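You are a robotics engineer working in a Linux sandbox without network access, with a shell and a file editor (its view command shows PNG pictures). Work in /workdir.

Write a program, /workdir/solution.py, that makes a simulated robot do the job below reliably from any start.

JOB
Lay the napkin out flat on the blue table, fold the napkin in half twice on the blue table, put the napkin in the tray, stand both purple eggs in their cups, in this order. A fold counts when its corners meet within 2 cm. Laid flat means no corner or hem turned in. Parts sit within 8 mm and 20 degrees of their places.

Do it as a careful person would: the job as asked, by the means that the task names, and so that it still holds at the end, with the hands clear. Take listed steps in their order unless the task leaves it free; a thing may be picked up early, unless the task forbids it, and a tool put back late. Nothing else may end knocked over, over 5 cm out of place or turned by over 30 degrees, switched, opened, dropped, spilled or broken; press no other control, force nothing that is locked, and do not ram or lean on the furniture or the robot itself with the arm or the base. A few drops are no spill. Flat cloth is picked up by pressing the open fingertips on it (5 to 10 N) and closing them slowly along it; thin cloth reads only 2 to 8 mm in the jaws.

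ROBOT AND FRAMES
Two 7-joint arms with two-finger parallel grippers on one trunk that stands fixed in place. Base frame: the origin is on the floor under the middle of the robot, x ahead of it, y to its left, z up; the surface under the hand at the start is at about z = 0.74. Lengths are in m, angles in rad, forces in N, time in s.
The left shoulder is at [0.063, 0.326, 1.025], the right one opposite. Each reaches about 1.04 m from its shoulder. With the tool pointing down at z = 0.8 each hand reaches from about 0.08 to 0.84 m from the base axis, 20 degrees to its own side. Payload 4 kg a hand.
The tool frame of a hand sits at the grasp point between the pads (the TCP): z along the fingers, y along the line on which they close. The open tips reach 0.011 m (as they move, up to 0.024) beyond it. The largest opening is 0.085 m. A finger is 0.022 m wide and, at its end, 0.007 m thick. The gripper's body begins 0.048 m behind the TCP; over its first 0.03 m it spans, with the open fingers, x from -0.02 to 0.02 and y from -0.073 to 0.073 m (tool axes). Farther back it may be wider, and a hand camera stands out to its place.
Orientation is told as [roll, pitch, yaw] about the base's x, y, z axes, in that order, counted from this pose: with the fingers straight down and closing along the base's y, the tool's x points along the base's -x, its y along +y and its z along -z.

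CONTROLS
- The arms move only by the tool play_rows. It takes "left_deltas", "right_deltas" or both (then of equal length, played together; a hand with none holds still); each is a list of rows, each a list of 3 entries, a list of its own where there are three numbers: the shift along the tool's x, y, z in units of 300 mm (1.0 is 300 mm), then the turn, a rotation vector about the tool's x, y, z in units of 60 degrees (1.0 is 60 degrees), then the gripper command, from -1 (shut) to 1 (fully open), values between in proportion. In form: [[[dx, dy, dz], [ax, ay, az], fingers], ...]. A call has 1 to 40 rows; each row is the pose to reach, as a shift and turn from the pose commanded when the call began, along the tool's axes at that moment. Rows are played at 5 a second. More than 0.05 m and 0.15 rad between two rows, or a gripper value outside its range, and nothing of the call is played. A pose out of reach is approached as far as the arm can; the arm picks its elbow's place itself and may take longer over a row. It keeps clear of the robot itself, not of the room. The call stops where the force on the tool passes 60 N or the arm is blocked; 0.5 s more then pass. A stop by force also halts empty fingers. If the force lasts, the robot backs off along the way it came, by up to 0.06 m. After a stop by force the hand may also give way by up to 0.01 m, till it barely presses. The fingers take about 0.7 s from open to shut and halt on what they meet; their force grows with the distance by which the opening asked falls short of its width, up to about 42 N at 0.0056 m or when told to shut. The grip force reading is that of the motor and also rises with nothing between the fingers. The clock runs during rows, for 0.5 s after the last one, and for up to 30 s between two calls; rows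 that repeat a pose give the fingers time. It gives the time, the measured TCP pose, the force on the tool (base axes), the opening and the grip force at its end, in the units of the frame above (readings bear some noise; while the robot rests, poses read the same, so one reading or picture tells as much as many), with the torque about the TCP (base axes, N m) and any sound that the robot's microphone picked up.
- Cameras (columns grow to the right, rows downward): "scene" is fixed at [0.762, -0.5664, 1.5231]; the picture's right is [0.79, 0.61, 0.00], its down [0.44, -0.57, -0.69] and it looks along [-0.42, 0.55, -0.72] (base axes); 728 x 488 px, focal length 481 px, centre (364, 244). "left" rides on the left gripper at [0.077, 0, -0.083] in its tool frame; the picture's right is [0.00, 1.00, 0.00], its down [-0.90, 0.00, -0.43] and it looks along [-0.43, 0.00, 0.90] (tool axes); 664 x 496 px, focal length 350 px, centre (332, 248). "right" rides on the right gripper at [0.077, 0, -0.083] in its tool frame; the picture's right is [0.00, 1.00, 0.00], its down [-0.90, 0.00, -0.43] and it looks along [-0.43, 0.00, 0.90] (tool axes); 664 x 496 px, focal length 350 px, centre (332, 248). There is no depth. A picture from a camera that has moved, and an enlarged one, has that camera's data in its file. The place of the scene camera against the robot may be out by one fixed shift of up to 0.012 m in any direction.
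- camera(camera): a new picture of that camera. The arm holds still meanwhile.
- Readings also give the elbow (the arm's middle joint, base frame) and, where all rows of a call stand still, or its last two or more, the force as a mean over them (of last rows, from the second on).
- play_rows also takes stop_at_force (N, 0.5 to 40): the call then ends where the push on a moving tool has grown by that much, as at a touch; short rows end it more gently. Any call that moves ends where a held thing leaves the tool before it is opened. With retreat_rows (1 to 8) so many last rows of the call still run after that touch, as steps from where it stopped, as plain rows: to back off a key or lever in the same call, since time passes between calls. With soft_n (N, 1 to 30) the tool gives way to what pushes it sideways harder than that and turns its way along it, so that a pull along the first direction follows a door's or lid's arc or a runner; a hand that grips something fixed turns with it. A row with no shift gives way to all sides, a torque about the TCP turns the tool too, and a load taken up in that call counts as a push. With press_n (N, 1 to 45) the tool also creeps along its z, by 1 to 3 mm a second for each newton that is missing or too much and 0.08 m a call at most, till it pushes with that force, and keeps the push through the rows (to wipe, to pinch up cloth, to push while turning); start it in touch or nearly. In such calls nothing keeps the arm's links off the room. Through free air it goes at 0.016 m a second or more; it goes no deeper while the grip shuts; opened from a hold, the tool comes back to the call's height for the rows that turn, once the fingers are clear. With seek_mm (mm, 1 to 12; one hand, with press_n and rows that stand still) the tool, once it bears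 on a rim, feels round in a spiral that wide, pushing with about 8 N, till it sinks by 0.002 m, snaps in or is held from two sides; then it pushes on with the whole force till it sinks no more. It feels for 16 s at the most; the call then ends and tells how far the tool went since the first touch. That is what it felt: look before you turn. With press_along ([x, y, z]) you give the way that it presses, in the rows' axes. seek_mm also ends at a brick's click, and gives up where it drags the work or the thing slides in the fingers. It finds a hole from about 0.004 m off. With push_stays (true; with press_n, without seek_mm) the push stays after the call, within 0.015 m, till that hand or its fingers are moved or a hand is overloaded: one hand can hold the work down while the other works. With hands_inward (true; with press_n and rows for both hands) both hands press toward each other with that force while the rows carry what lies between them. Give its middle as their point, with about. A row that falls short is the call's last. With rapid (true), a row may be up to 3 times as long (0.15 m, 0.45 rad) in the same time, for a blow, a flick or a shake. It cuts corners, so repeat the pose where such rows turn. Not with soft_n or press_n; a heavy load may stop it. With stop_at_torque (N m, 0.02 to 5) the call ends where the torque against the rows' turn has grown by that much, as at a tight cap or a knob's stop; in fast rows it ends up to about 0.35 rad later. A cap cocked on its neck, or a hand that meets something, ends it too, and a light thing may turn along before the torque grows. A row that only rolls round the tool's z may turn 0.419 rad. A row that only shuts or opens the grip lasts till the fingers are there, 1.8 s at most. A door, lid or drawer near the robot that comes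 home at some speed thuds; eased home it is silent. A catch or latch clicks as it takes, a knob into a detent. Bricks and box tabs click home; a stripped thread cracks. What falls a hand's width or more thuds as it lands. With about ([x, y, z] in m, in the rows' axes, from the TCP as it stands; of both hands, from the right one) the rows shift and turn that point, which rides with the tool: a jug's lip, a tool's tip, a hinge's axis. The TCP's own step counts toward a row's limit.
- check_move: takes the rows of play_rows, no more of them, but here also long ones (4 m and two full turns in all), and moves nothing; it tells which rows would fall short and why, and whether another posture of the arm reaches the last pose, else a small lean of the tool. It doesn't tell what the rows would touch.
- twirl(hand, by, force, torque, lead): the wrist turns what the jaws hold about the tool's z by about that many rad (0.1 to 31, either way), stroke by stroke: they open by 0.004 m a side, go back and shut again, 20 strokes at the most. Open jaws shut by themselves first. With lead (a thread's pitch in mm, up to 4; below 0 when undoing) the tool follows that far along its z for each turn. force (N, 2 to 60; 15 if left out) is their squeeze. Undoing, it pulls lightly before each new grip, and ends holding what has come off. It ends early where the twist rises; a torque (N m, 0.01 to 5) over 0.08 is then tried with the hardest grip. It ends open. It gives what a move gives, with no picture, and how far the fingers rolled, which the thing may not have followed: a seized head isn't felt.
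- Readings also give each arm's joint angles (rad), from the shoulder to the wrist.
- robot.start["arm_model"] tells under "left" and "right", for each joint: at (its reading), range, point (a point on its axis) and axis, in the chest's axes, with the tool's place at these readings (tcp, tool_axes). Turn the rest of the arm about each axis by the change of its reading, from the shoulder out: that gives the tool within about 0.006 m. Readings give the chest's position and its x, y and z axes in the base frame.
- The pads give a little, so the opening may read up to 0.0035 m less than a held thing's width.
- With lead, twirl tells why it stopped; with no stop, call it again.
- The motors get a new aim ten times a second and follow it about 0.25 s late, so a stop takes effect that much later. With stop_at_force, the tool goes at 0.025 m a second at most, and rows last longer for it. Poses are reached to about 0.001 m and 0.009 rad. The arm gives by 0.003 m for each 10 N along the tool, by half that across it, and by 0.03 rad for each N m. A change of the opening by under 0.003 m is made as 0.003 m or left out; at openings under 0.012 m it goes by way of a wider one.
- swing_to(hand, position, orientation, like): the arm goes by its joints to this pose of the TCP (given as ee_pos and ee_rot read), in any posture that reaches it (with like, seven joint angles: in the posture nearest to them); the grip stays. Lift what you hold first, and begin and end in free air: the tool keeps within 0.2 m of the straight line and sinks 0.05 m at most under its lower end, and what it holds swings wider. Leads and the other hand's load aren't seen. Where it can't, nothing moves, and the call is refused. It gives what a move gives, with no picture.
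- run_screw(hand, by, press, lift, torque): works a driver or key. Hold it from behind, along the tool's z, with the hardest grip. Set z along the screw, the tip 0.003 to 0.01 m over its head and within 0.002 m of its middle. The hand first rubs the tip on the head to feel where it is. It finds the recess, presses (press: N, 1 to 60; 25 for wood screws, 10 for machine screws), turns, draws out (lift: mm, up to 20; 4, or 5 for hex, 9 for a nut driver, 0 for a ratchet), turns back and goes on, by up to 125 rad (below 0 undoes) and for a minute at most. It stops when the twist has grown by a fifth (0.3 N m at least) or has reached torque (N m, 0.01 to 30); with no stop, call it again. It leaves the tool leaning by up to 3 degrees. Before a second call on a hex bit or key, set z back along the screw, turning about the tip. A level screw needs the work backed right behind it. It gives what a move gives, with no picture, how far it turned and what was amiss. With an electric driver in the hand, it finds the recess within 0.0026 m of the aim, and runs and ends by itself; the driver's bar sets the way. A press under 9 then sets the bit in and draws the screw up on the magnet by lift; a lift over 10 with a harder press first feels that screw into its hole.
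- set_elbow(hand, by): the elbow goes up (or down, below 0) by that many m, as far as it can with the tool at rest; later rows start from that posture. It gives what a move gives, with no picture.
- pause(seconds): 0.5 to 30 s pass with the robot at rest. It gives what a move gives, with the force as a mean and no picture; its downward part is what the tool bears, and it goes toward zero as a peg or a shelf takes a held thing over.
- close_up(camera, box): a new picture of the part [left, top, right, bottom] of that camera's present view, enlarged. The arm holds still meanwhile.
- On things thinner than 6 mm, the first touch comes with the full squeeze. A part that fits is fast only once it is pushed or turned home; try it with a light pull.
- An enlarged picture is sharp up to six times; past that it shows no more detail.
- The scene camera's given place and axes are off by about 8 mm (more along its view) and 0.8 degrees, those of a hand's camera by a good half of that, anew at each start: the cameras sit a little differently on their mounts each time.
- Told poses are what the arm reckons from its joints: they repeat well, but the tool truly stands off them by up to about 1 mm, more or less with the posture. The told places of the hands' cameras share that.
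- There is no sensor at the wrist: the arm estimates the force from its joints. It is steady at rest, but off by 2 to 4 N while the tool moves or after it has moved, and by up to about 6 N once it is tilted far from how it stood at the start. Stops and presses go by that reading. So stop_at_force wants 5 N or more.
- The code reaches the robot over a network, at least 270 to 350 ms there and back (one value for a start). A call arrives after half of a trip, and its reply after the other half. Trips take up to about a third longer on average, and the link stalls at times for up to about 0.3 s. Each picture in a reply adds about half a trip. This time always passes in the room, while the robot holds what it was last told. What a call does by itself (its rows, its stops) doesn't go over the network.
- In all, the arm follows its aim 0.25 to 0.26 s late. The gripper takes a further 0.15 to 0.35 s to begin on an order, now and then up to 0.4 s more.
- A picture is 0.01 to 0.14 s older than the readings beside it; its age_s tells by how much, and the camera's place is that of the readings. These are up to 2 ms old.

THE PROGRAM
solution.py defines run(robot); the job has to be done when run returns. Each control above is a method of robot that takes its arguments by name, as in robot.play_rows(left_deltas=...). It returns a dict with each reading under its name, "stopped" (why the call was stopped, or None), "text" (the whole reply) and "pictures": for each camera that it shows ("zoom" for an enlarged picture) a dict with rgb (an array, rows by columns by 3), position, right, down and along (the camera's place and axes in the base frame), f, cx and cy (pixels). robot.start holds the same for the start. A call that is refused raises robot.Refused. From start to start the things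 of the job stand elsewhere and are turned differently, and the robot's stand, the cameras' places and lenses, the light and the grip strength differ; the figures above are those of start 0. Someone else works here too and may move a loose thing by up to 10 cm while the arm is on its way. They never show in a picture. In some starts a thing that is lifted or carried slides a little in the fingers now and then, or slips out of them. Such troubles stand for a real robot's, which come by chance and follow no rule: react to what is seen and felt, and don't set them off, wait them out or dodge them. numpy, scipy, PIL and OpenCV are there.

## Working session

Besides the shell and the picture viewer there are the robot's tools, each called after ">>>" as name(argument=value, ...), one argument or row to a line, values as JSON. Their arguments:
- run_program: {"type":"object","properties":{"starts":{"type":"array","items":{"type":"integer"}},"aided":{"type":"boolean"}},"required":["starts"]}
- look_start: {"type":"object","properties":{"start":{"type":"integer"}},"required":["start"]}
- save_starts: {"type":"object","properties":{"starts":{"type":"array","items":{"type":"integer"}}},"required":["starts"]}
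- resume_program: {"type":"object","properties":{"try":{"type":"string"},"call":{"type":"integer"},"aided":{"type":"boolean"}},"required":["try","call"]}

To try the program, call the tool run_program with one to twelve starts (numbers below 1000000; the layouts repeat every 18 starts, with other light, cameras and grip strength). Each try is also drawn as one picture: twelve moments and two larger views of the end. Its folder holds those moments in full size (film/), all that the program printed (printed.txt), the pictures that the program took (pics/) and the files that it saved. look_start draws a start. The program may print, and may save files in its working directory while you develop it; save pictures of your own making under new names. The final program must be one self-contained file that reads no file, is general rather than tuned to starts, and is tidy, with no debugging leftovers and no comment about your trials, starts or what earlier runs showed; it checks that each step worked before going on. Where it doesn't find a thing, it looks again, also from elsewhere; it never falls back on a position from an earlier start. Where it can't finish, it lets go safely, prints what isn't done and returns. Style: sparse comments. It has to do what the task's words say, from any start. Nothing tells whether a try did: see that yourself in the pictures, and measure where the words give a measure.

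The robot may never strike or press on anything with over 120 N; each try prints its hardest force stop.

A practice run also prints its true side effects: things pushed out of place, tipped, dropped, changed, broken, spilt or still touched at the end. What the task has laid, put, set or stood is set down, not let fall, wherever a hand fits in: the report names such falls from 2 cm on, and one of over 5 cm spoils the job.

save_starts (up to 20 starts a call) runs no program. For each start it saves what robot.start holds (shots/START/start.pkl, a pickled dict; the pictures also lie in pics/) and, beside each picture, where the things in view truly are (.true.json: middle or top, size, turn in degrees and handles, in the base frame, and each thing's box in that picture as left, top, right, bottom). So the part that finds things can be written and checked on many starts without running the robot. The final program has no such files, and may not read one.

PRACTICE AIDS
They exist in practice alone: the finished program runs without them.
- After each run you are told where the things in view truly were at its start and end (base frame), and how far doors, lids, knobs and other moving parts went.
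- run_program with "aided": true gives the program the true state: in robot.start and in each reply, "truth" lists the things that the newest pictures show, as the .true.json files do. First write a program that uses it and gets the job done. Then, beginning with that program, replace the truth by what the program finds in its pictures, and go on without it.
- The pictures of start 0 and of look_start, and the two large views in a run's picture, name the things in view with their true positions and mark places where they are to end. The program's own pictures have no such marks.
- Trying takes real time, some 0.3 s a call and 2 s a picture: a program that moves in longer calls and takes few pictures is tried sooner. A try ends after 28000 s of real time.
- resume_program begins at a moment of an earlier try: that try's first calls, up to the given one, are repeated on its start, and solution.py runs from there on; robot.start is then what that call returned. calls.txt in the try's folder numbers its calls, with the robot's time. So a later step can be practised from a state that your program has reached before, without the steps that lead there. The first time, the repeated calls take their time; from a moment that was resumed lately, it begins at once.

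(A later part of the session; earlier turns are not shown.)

View /workdir/w/m.png

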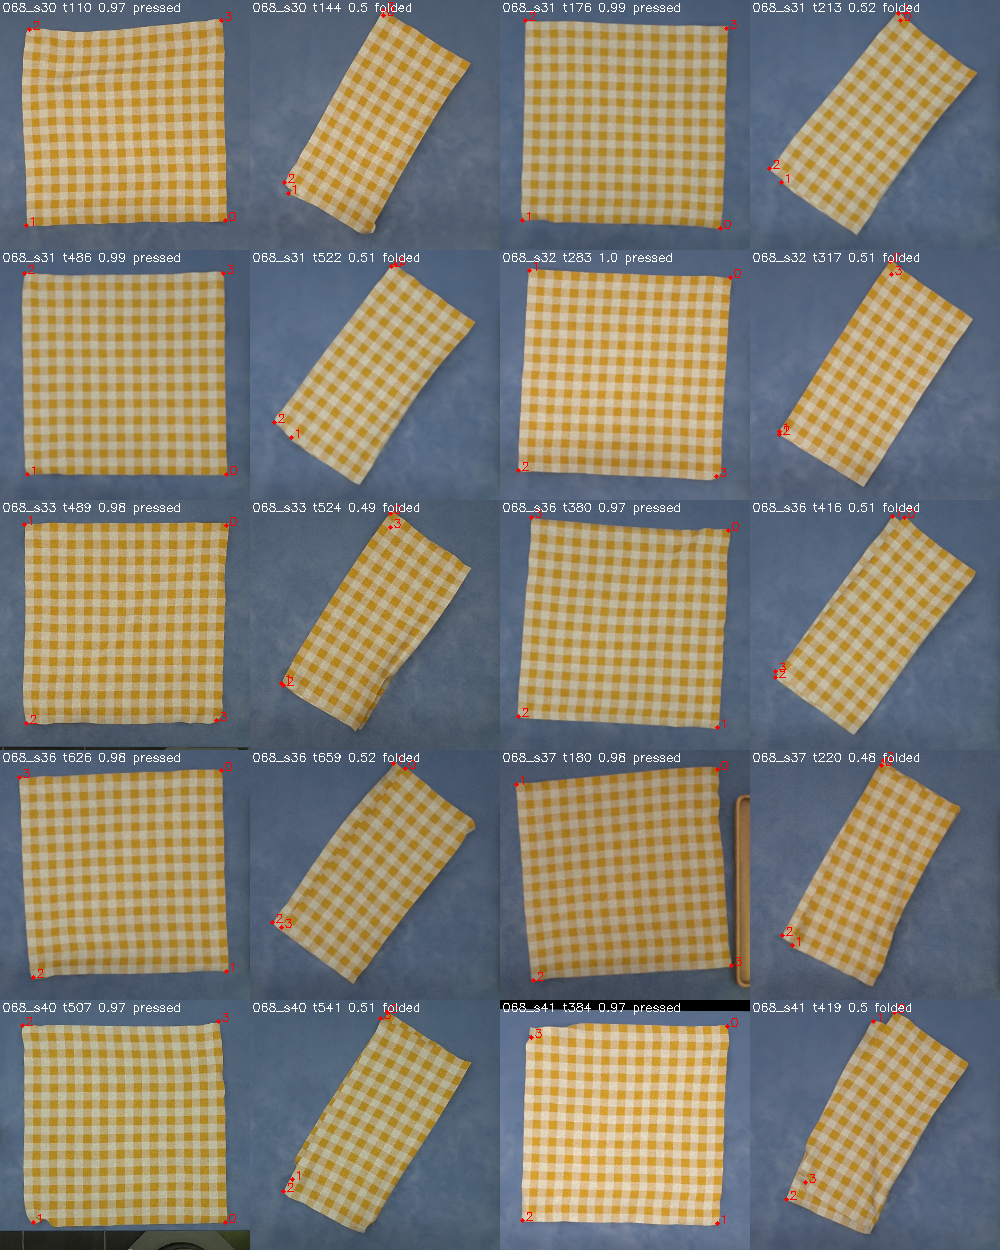

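```bash
cd /workdir/dev; ls -la; wc -l core.py vis.py egg.py job.py job2.py ids.py times.py cal30.py dbg.py; cat core.py
```

```text
total 696
drwxr-xr-x 2 agent agent  4096 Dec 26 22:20 .
drwxr-xr-x 8 agent agent  4096 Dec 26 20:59 ..
-rw-r--r-- 1 agent agent  4058 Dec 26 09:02 base.py
-rwxr-xr-x 1 agent agent   265 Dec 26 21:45 build.sh
-rw-r--r-- 1 agent agent  5481 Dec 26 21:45 cal30.py
-rw-r--r-- 1 agent agent  2061 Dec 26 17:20 chain.py
-rw-r--r-- 1 agent agent 10256 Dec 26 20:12 core.py
-rw-r--r-- 1 agent agent   618 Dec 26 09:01 crop.py
-rw-r--r-- 1 agent agent   782 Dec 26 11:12 cy.py
-rw-r--r-- 1 agent agent  4535 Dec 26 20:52 dbg.py
-rw-r--r-- 1 agent agent  1997 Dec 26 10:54 dv.py
-rw-r--r-- 1 agent agent  1205 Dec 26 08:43 e1.py
-rw-r--r-- 1 agent agent  3426 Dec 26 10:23 e10.py
-rw-r--r-- 1 agent agent  3888 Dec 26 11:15 e11.py
-rw-r--r-- 1 agent agent   808 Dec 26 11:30 e12.py
-rw-r--r-- 1 agent agent  2270 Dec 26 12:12 e13.py
-rw-r--r-- 1 agent agent  1873 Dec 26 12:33 e14.py
-rw-r--r-- 1 agent agent  2489 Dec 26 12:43 e15.py
-rw-r--r-- 1 agent agent  2900 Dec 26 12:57 e16.py
-rw-r--r-- 1 agent agent  3803 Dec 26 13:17 e17.py
-rw-r--r-- 1 agent agent  1027 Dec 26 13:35 e18.py
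-rw-r--r-- 1 agent agent  1996 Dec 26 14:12 e19.py
-rw-r--r-- 1 agent agent  2116 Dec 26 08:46 e2.py
-rw-r--r-- 1 agent agent  1065 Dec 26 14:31 e20.py
-rw-r--r-- 1 agent agent   234 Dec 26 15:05 e21.py
-rw-r--r-- 1 agent agent    96 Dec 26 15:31 e22.py
-rw-r--r-- 1 agent agent  2439 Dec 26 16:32 e23.py
-rw-r--r-- 1 agent agent  1744 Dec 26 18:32 e24.py
-rw-r--r-- 1 agent agent  2119 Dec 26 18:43 e25.py
-rw-r--r-- 1 agent agent  1743 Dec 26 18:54 e26.py
-rw-r--r-- 1 agent agent  1242 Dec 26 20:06 e27.py
-rw-r--r-- 1 agent agent  1324 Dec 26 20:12 e28.py
-rw-r--r-- 1 agent agent   256 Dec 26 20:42 e29.py
-rw-r--r-- 1 agent agent  4354 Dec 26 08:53 e3.py
-rw-r--r-- 1 agent agent   206 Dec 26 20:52 e30.py
-rw-r--r-- 1 agent agent  1329 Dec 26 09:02 e4.py
-rw-r--r-- 1 agent agent  5875 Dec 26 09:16 e5.py
-rw-r--r-- 1 agent agent  1996 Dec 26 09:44 e6.py
-rw-r--r-- 1 agent agent  7352 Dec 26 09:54 e7.py
-rw-r--r-- 1 agent agent  2247 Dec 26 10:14 e8.py
-rw-r--r-- 1 agent agent  1835 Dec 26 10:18 e9.py
-rw-r--r-- 1 agent agent  3599 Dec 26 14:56 egg.py
-rw-r--r-- 1 agent agent  3589 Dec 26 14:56 egg_old.py
-rwxr-xr-x 1 agent agent   253 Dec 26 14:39 el.sh
-rwxr-xr-x 1 agent agent   475 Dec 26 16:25 fl.sh
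-rwxr-xr-x 1 agent agent   638 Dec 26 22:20 fo.sh
-rw-r--r-- 1 agent agent  3191 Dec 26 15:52 ids.py
-rw-r--r-- 1 agent agent 27881 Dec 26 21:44 job.py
-rw-r--r-- 1 agent agent 10138 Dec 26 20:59 job2.py
-rw-r--r-- 1 agent agent  8643 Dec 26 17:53 job2_052.py
-rw-r--r-- 1 agent agent  6522 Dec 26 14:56 job2_old.py
-rw-r--r-- 1 agent agent  9376 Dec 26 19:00 job2_v53.py
-rw-r--r-- 1 agent agent  9147 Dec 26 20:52 job2_v57.py
-rw-r--r-- 1 agent agent 14856 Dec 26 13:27 job_021.py
-rw-r--r-- 1 agent agent 20152 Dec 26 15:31 job_045.py
-rw-r--r-- 1 agent agent 21405 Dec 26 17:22 job_047.py
-rw-r--r-- 1 agent agent 21487 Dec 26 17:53 job_052.py
-rw-r--r-- 1 agent agent 12619 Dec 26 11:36 job_old.py
-rw-r--r-- 1 agent agent 23625 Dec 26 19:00 job_v53.py
-rw-r--r-- 1 agent agent 24648 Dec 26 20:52 job_v57.py
-rwxr-xr-x 1 agent agent   273 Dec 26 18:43 last.sh
-rwxr-xr-x 1 agent agent   221 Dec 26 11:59 lg.sh
-rw-r--r-- 1 agent agent   444 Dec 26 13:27 log.txt
-rw-r--r-- 1 agent agent   254 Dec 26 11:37 m1.py
-rw-r--r-- 1 agent agent   797 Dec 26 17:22 m2.py
-rw-r--r-- 1 agent agent    90 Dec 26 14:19 m3.py
-rw-r--r-- 1 agent agent   471 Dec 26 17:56 m4.py
-rw-r--r-- 1 agent agent   400 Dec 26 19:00 m5.py
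-rw-r--r-- 1 agent agent   395 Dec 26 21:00 m6.py
-rw-r--r-- 1 agent agent   405 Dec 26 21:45 m7.py
-rw-r--r-- 1 agent agent  1804 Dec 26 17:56 mk.py
-rw-r--r-- 1 agent agent   990 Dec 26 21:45 mkcal.py
-rw-r--r-- 1 agent agent   791 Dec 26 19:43 mkres.py
-rw-r--r-- 1 agent agent  1912 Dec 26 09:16 mock.py
-rw-r--r-- 1 agent agent   673 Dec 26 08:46 mont.py
-rw-r--r-- 1 agent agent   669 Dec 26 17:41 pl.py
-rw-r--r-- 1 agent agent   880 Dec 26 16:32 pts.py
-rwxr-xr-x 1 agent agent   123 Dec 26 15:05 rb.sh
-rwxr-xr-x 1 agent agent   398 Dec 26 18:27 sm.sh
-rw-r--r-- 1 agent agent   217 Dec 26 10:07 stack.py
-rw-r--r-- 1 agent agent   655 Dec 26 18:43 stag.txt
-rw-r--r-- 1 agent agent  1115 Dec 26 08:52 t1.py
-rw-r--r-- 1 agent agent  1323 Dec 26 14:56 t10.py
-rw-r--r-- 1 agent agent  1044 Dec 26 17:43 t11.py
-rw-r--r-- 1 agent agent  1106 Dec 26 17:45 t12.py
-rw-r--r-- 1 agent agent   940 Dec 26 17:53 t13.py
-rw-r--r-- 1 agent agent  1405 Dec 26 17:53 t14.py
-rw-r--r-- 1 agent agent   561 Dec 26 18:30 t15.py
-rw-r--r-- 1 agent agent   397 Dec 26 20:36 t16.py
-rw-r--r-- 1 agent agent   668 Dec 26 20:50 t17.py
-rw-r--r-- 1 agent agent   926 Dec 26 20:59 t18.py
-rw-r--r-- 1 agent agent   327 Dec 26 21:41 t19.py
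-rw-r--r-- 1 agent agent   889 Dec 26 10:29 t2.py
-rw-r--r-- 1 agent agent   982 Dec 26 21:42 t20.py
-rw-r--r-- 1 agent agent   884 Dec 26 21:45 t21.py
-rw-r--r-- 1 agent agent   938 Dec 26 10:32 t3.py
-rw-r--r-- 1 agent agent   737 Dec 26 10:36 t4.py
-rw-r--r-- 1 agent agent   929 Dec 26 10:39 t5.py
-rw-r--r-- 1 agent agent   726 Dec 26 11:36 t6.py
-rw-r--r-- 1 agent agent  1182 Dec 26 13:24 t7.py
-rw-r--r-- 1 agent agent   911 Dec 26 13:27 t8.py
-rw-r--r-- 1 agent agent  1042 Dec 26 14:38 t9.py
-rw-r--r-- 1 agent agent   135 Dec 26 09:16 tail.py
-rw-r--r-- 1 agent agent 14380 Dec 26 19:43 times.py
-rw-r--r-- 1 agent agent  1352 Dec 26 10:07 tops.py
-rw-r--r-- 1 agent agent   769 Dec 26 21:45 undef.py
-rw-r--r-- 1 agent agent   640 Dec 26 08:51 util.py
-rw-r--r-- 1 agent agent 17130 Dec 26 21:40 vis.py
-rw-r--r-- 1 agent agent  4034 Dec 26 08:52 vis0.py
-rw-r--r-- 1 agent agent 13503 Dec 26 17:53 vis_052.py
-rw-r--r-- 1 agent agent   856 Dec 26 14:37 x.py
  266 core.py
  306 vis.py
   64 egg.py
  523 job.py
  185 job2.py
   16 ids.py
    1 times.py
   14 cal30.py
  112 dbg.py
 1487 total
import itertools
import math
from collections import namedtuple

import cv2
import numpy as np
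from scipy import ndimage, optimize
from scipy.spatial.transform import Rotation as Rot

PI = math.pi
HANDS = ("left", "right")
TABLE = 0.74
TIP = 0.024
OPEN = 0.085
SHOULDER = {"left": np.array([0.06, 0.33, 1.025]), "right": np.array([0.06, -0.33, 1.025])}
WRIST = 0.335
NEAR, REACH = 0.33, 0.705
UPPER_ARM, FOREARM = 0.42, 0.314
YAWS = {"left": (0.3, 5.4), "right": (0.9, 6.0)}
POSTURE = {"left": [0.0, 0.45, -0.5, 1.45, 0.2, 1.35, -0.4], "right": [-0.1, 0.45, -0.5, 1.45, 0.2, 1.35, -0.4]}
FLIP = np.diag([-1.0, 1.0, -1.0])
UP = np.array([0.0, 0.0, 1.0])
EYE = np.array([0.077, 0.0, -0.083 - TIP])
GAZE = np.array([-0.18, 0.0, 0.984])
ZOOM, WHOLE = [125, 0, 539, 310], [0, 0, 664, 496]
FINGERS = [0.24, 0.27, 0.47, 0.95], [0.5, 0.09, 0.09, 0.4]
SIDE = 0.354
CHECK = SIDE / 24
TRAY = (0.33, 0.25)
TRAY_FLOOR, RIM = 0.745, 0.76
CUP_TOP, CUP_R, CUP_GAP = 0.775, 0.0225, 0.068
EGG_R, EGG_L, EGG_POINT = 0.0212, 0.0276, 0.0022
SEAT = 0.7905
WAYS = np.array([[math.cos(a), math.sin(a)] for a in np.arange(32) * PI / 16])


DUMP, TAG = [], [""]  #D
def log(*a):  #D
    with open("log.txt", "a") as f:  #D
        print(*[np.round(x, 4).tolist() if isinstance(x, (np.ndarray, float)) else x for x in a], file=f)  #D


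def unit(v):
    return np.asarray(v, float) / max(np.linalg.norm(v), 1e-9)


def dist(a, b):
    return float(np.linalg.norm(np.asarray(a) - b))


def v3(xy, z=0.0):
    return np.array([xy[0], xy[1], z], float)


def heading(a):
    return np.array([math.cos(a), math.sin(a)])


def angle(v):
    return math.atan2(v[1], v[0])


def perp(v):
    return np.array([-v[1], v[0]])


def cross(a, b):
    return a[..., 0] * b[..., 1] - a[..., 1] * b[..., 0]


def wrap(a, period=2 * PI):
    return (a + period / 2) % period - period / 2


class Pose(namedtuple("Pose", "tip yaw lean width")):
    """Place of the shut fingertips, unwrapped yaw, lean (toward the wrist, in rad) and opening."""

    @property
    def rot(self):
        return Rot.from_rotvec(v3(perp(self.lean))).as_matrix() @ Rot.from_rotvec(UP * self.yaw).as_matrix() @ FLIP

    @property
    def tcp(self):
        return self.tip - TIP * self.rot[:, 2]

    @property
    def wrist(self):
        return self.tip - WRIST * self.rot[:, 2]

    def but(self, **kw):
        return self._replace(**kw)

    def moved(self, d):
        return self._replace(tip=self.tip + d)

    def back(self, d):
        return self.moved(-d * self.rot[:, 2])


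def pose(tip, yaw, width, lean=(0, 0)):
    return Pose(np.array(tip, float), float(yaw), np.array(lean, float), float(width))


def pose_of(tip, rot, width):
    R = rot @ FLIP
    lean = unit(R[:2, 2]) * math.acos(min(R[2, 2], 1))
    return pose(tip, angle((Rot.from_rotvec(-v3(perp(lean))).as_matrix() @ R)[:, 0]), width, lean)


def fit_yaw(hand, tip, yaw, turn=0.0, period=PI):
    """Of the equal yaws, the one that leaves the wrist most room for the turn to come."""
    mid = angle(np.asarray(tip)[:2] - SHOULDER[hand][:2]) + sum(YAWS[hand]) / 2 - turn / 2
    return mid + wrap(yaw - mid, period)


def in_reach(hand, p, way=None):
    """The pose, leaned toward the shoulder (or along a given way) as far as the reach demands."""
    to = unit((SHOULDER[hand] - p.tip)[:2])
    way = to if way is None else way * np.sign(way @ to)
    for a in np.arange(0, 1.2, 0.01):
        q = p.but(lean=p.lean + a * way)
        if dist(q.wrist, SHOULDER[hand]) < REACH:
            return q
    return None


def reachable(hand, p):
    return in_reach(hand, p) or p


def grounded(p):
    """The pose shifted so that the low edge of the leaning fingertips meets the aim."""
    tilt = np.linalg.norm(p.lean)
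    return p.moved(v3(-0.008 * unit(p.lean) * min(1, tilt / 0.15), 0.011 * math.sin(tilt)))


def aimed(hand, target, far, yaw=None, lean=(0, 0)):
    """A pose that has the target in the clear part of the hand's picture, that far from the camera."""
    to, a = unit((SHOULDER[hand] - target)[:2]), 0
    for _ in range(50):
        p = pose(target, fit_yaw(hand, target, PI, 0, 2 * PI) if yaw is None else yaw, OPEN, lean + a * to)
        p = p.moved(-p.rot @ (EYE + far * GAZE))
        reach = dist(p.wrist, SHOULDER[hand])
        if NEAR < reach < REACH:
            break
        a += 0.02 * np.sign(reach - 0.5)
    return p


def between(a, b, step=0.045, rows=1):
    """Rows from the poses a to the poses b, each a dict by hand."""
    need = max(max((dist(a[h].tip, b[h].tip) + TIP * dist(a[h].lean, b[h].lean)) / step,
                   math.hypot(a[h].yaw - b[h].yaw, dist(a[h].lean, b[h].lean)) / 0.13) for h in b)
    n = max(rows, math.ceil(need))
    return [{h: Pose(*(u + (v - u) * k / n for u, v in zip(a[h], b[h]))) for h in b} for k in range(1, n + 1)]


class Arms:
    def __init__(self, robot):
        self.robot, self.reply = robot, robot.start
        if "left_ee_pos" not in self.reply:  #D
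            self.reply = robot.pause(seconds=0.5)  #D
        self.at, self.mount = {}, {h: np.zeros(6) for h in HANDS}
        for h in HANDS:
            w = self.width(h)
            j7 = self.reply[h + "_joint angles"][6]
            self.at[h] = pose([0, 0, 0], PI - j7 if h == "left" else PI + j7, 0 if w < 0.012 else min(w, OPEN))
            self.at[h] = self.measured(h)

    def width(self, hand):
        return self.reply[hand + "_gripper_width"]

    def force(self, hand):
        return np.array(self.reply.get(hand + "_mean force", self.reply[hand + "_wrist_force"]))

    def measured(self, hand):
        old, rot = self.at[hand], Rot.from_euler("xyz", self.reply[hand + "_ee_rot"]).as_matrix() @ FLIP
        p = pose_of(self.reply[hand + "_ee_pos"] + TIP * rot[:, 2], rot, old.width)
        return p.but(yaw=old.yaw + wrap(p.yaw - old.yaw))

    def deltas(self, rows):
        out = {}
        for h in rows[0]:
            R, p = self.at[h].rot, self.at[h].tcp
            out[h + "_deltas"] = [[(R.T @ (r[h].tcp - p) / 0.3).tolist(),
                                   (Rot.from_matrix(R.T @ r[h].rot).as_rotvec() / (PI / 3)).tolist(),
                                   float(np.clip(2 * r[h].width / OPEN - 1, -1, 1))] for r in rows]
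        return out

    def play(self, rows, **kw):
        """Plays the rows; tells whether the hands arrived."""
        while rows:
            n = next((i for i, r in enumerate(rows[:40]) if any(abs(r[h].yaw - self.at[h].yaw) > 2.2 for h in r)), 40)
            part, rows = rows[:n], rows[n:]
            self.reply = self.robot.play_rows(**self.deltas(part), **kw)
            for ln in self.reply["text"].split("\n"):  #D
                if not ln.startswith(("time", "left_", "right_", "chest", "left joints", "right joints", "stops so far")):  #D
                    log("   !", self.reply["time"], ln[:200])  #D
            short = bool(self.reply["stopped"]) or "out of reach" in self.reply["text"]
            for h, p in part[-1].items():
                self.at[h] = p
                real = self.measured(h)
                if short or "press_n" in kw or dist(real.tip, p.tip) > 0.008:
                    self.at[h] = real
            if self.reply["stopped"] or any(dist(self.at[h].tip, p.tip) > 0.015 for h, p in part[-1].items()) and short:
                return False
            if rows:
                rows = between(self.at, rows[0]) + rows[1:]
        return True

    def route(self, *legs):
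        """Rows through the legs, each a dict of poses by hand, or that with a step and a least number of rows."""
        rows, now = [], self.at
        for leg in legs:
            goal, *pace = leg if isinstance(leg, tuple) else (leg,)
            rows += between(now, goal, *pace)
            now = goal
        return rows

    def go(self, *legs, **kw):
        return self.play(self.route(*legs), **kw)

    def way_to(self, goals, height):
        """Legs up, across and down to the goals."""
        up = {h: reachable(h, self.at[h].but(tip=v3(self.at[h].tip, max(self.at[h].tip[2], height)))) for h in goals}
        over = {h: reachable(h, p.but(tip=v3(p.tip, max(p.tip[2], height)))) for h, p in goals.items()}
        return [leg for leg, end in ((up, self.at), (over, goals)) if any(dist(leg[h].tip, end[h].tip) > 1e-6 for h in goals)] + [goals]

    def travel(self, goals, *then, height=0.85):
        return self.go(*self.way_to(goals, height), *then)

    def can(self, *legs):
        rows = self.route(*legs)
        text = self.robot.check_move(**self.deltas(rows[::-math.ceil(len(rows) / 40)][::-1]))["text"]
        log("  can", text[:200])  #D
        return "every row is in reach" in text

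    def shot(self, hand, box=ZOOM):
        self.seen = self.robot.close_up(camera=hand, box=box)
        pic = dict(self.seen["pictures"]["zoom"], open=self.width(hand) > 0.08)
        DUMP.append(dict(hand=hand, time=self.reply["time"], mount=self.mount[hand], truth=self.seen.get("truth"), open=pic["open"], tag=TAG[0]))  #D
        return corrected(pic, self.mount[hand])

    def straighten(self, hand):
        """Brings an arm that has wandered into an odd posture back into the usual one."""
        joints = self.reply[hand + "_joint angles"]
        log("  joints", hand, joints, self.reply[hand + "_elbow"])  #D
        if joints[5] < 0 or not -0.5 < joints[1] < 1.1 or abs(joints[2]) > 1.8 or abs(joints[4]) > 1.5:
            p = self.at[hand]
            self.travel({hand: pose([0.45, p.tip[1], 1.02], fit_yaw(hand, [0.45, p.tip[1]], PI, 0, 2 * PI), OPEN)}, height=0.95)
            self.swing(hand, self.at[hand])

    def swing(self, hand, p):
        rpy = Rot.from_matrix(p.rot @ FLIP).as_euler("xyz")
        try:
            self.reply = self.robot.swing_to(hand=hand, position=p.tcp.tolist(), orientation=rpy.tolist(), like=POSTURE[hand])
        except self.robot.Refused as e:
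            log("refused", hand, str(e))  #D
            return self.go({hand: p})
        self.at[hand] = p.but(width=self.at[hand].width)
        self.at[hand] = self.measured(hand)
        log("swing", hand, self.reply["time"], self.reply[hand + "_joint angles"], self.reply["stopped"])  #D


def nap(reply):  #D
    return next((t for t in reply.get("truth", []) if t["name"] == "napkin"), None)  #D
```

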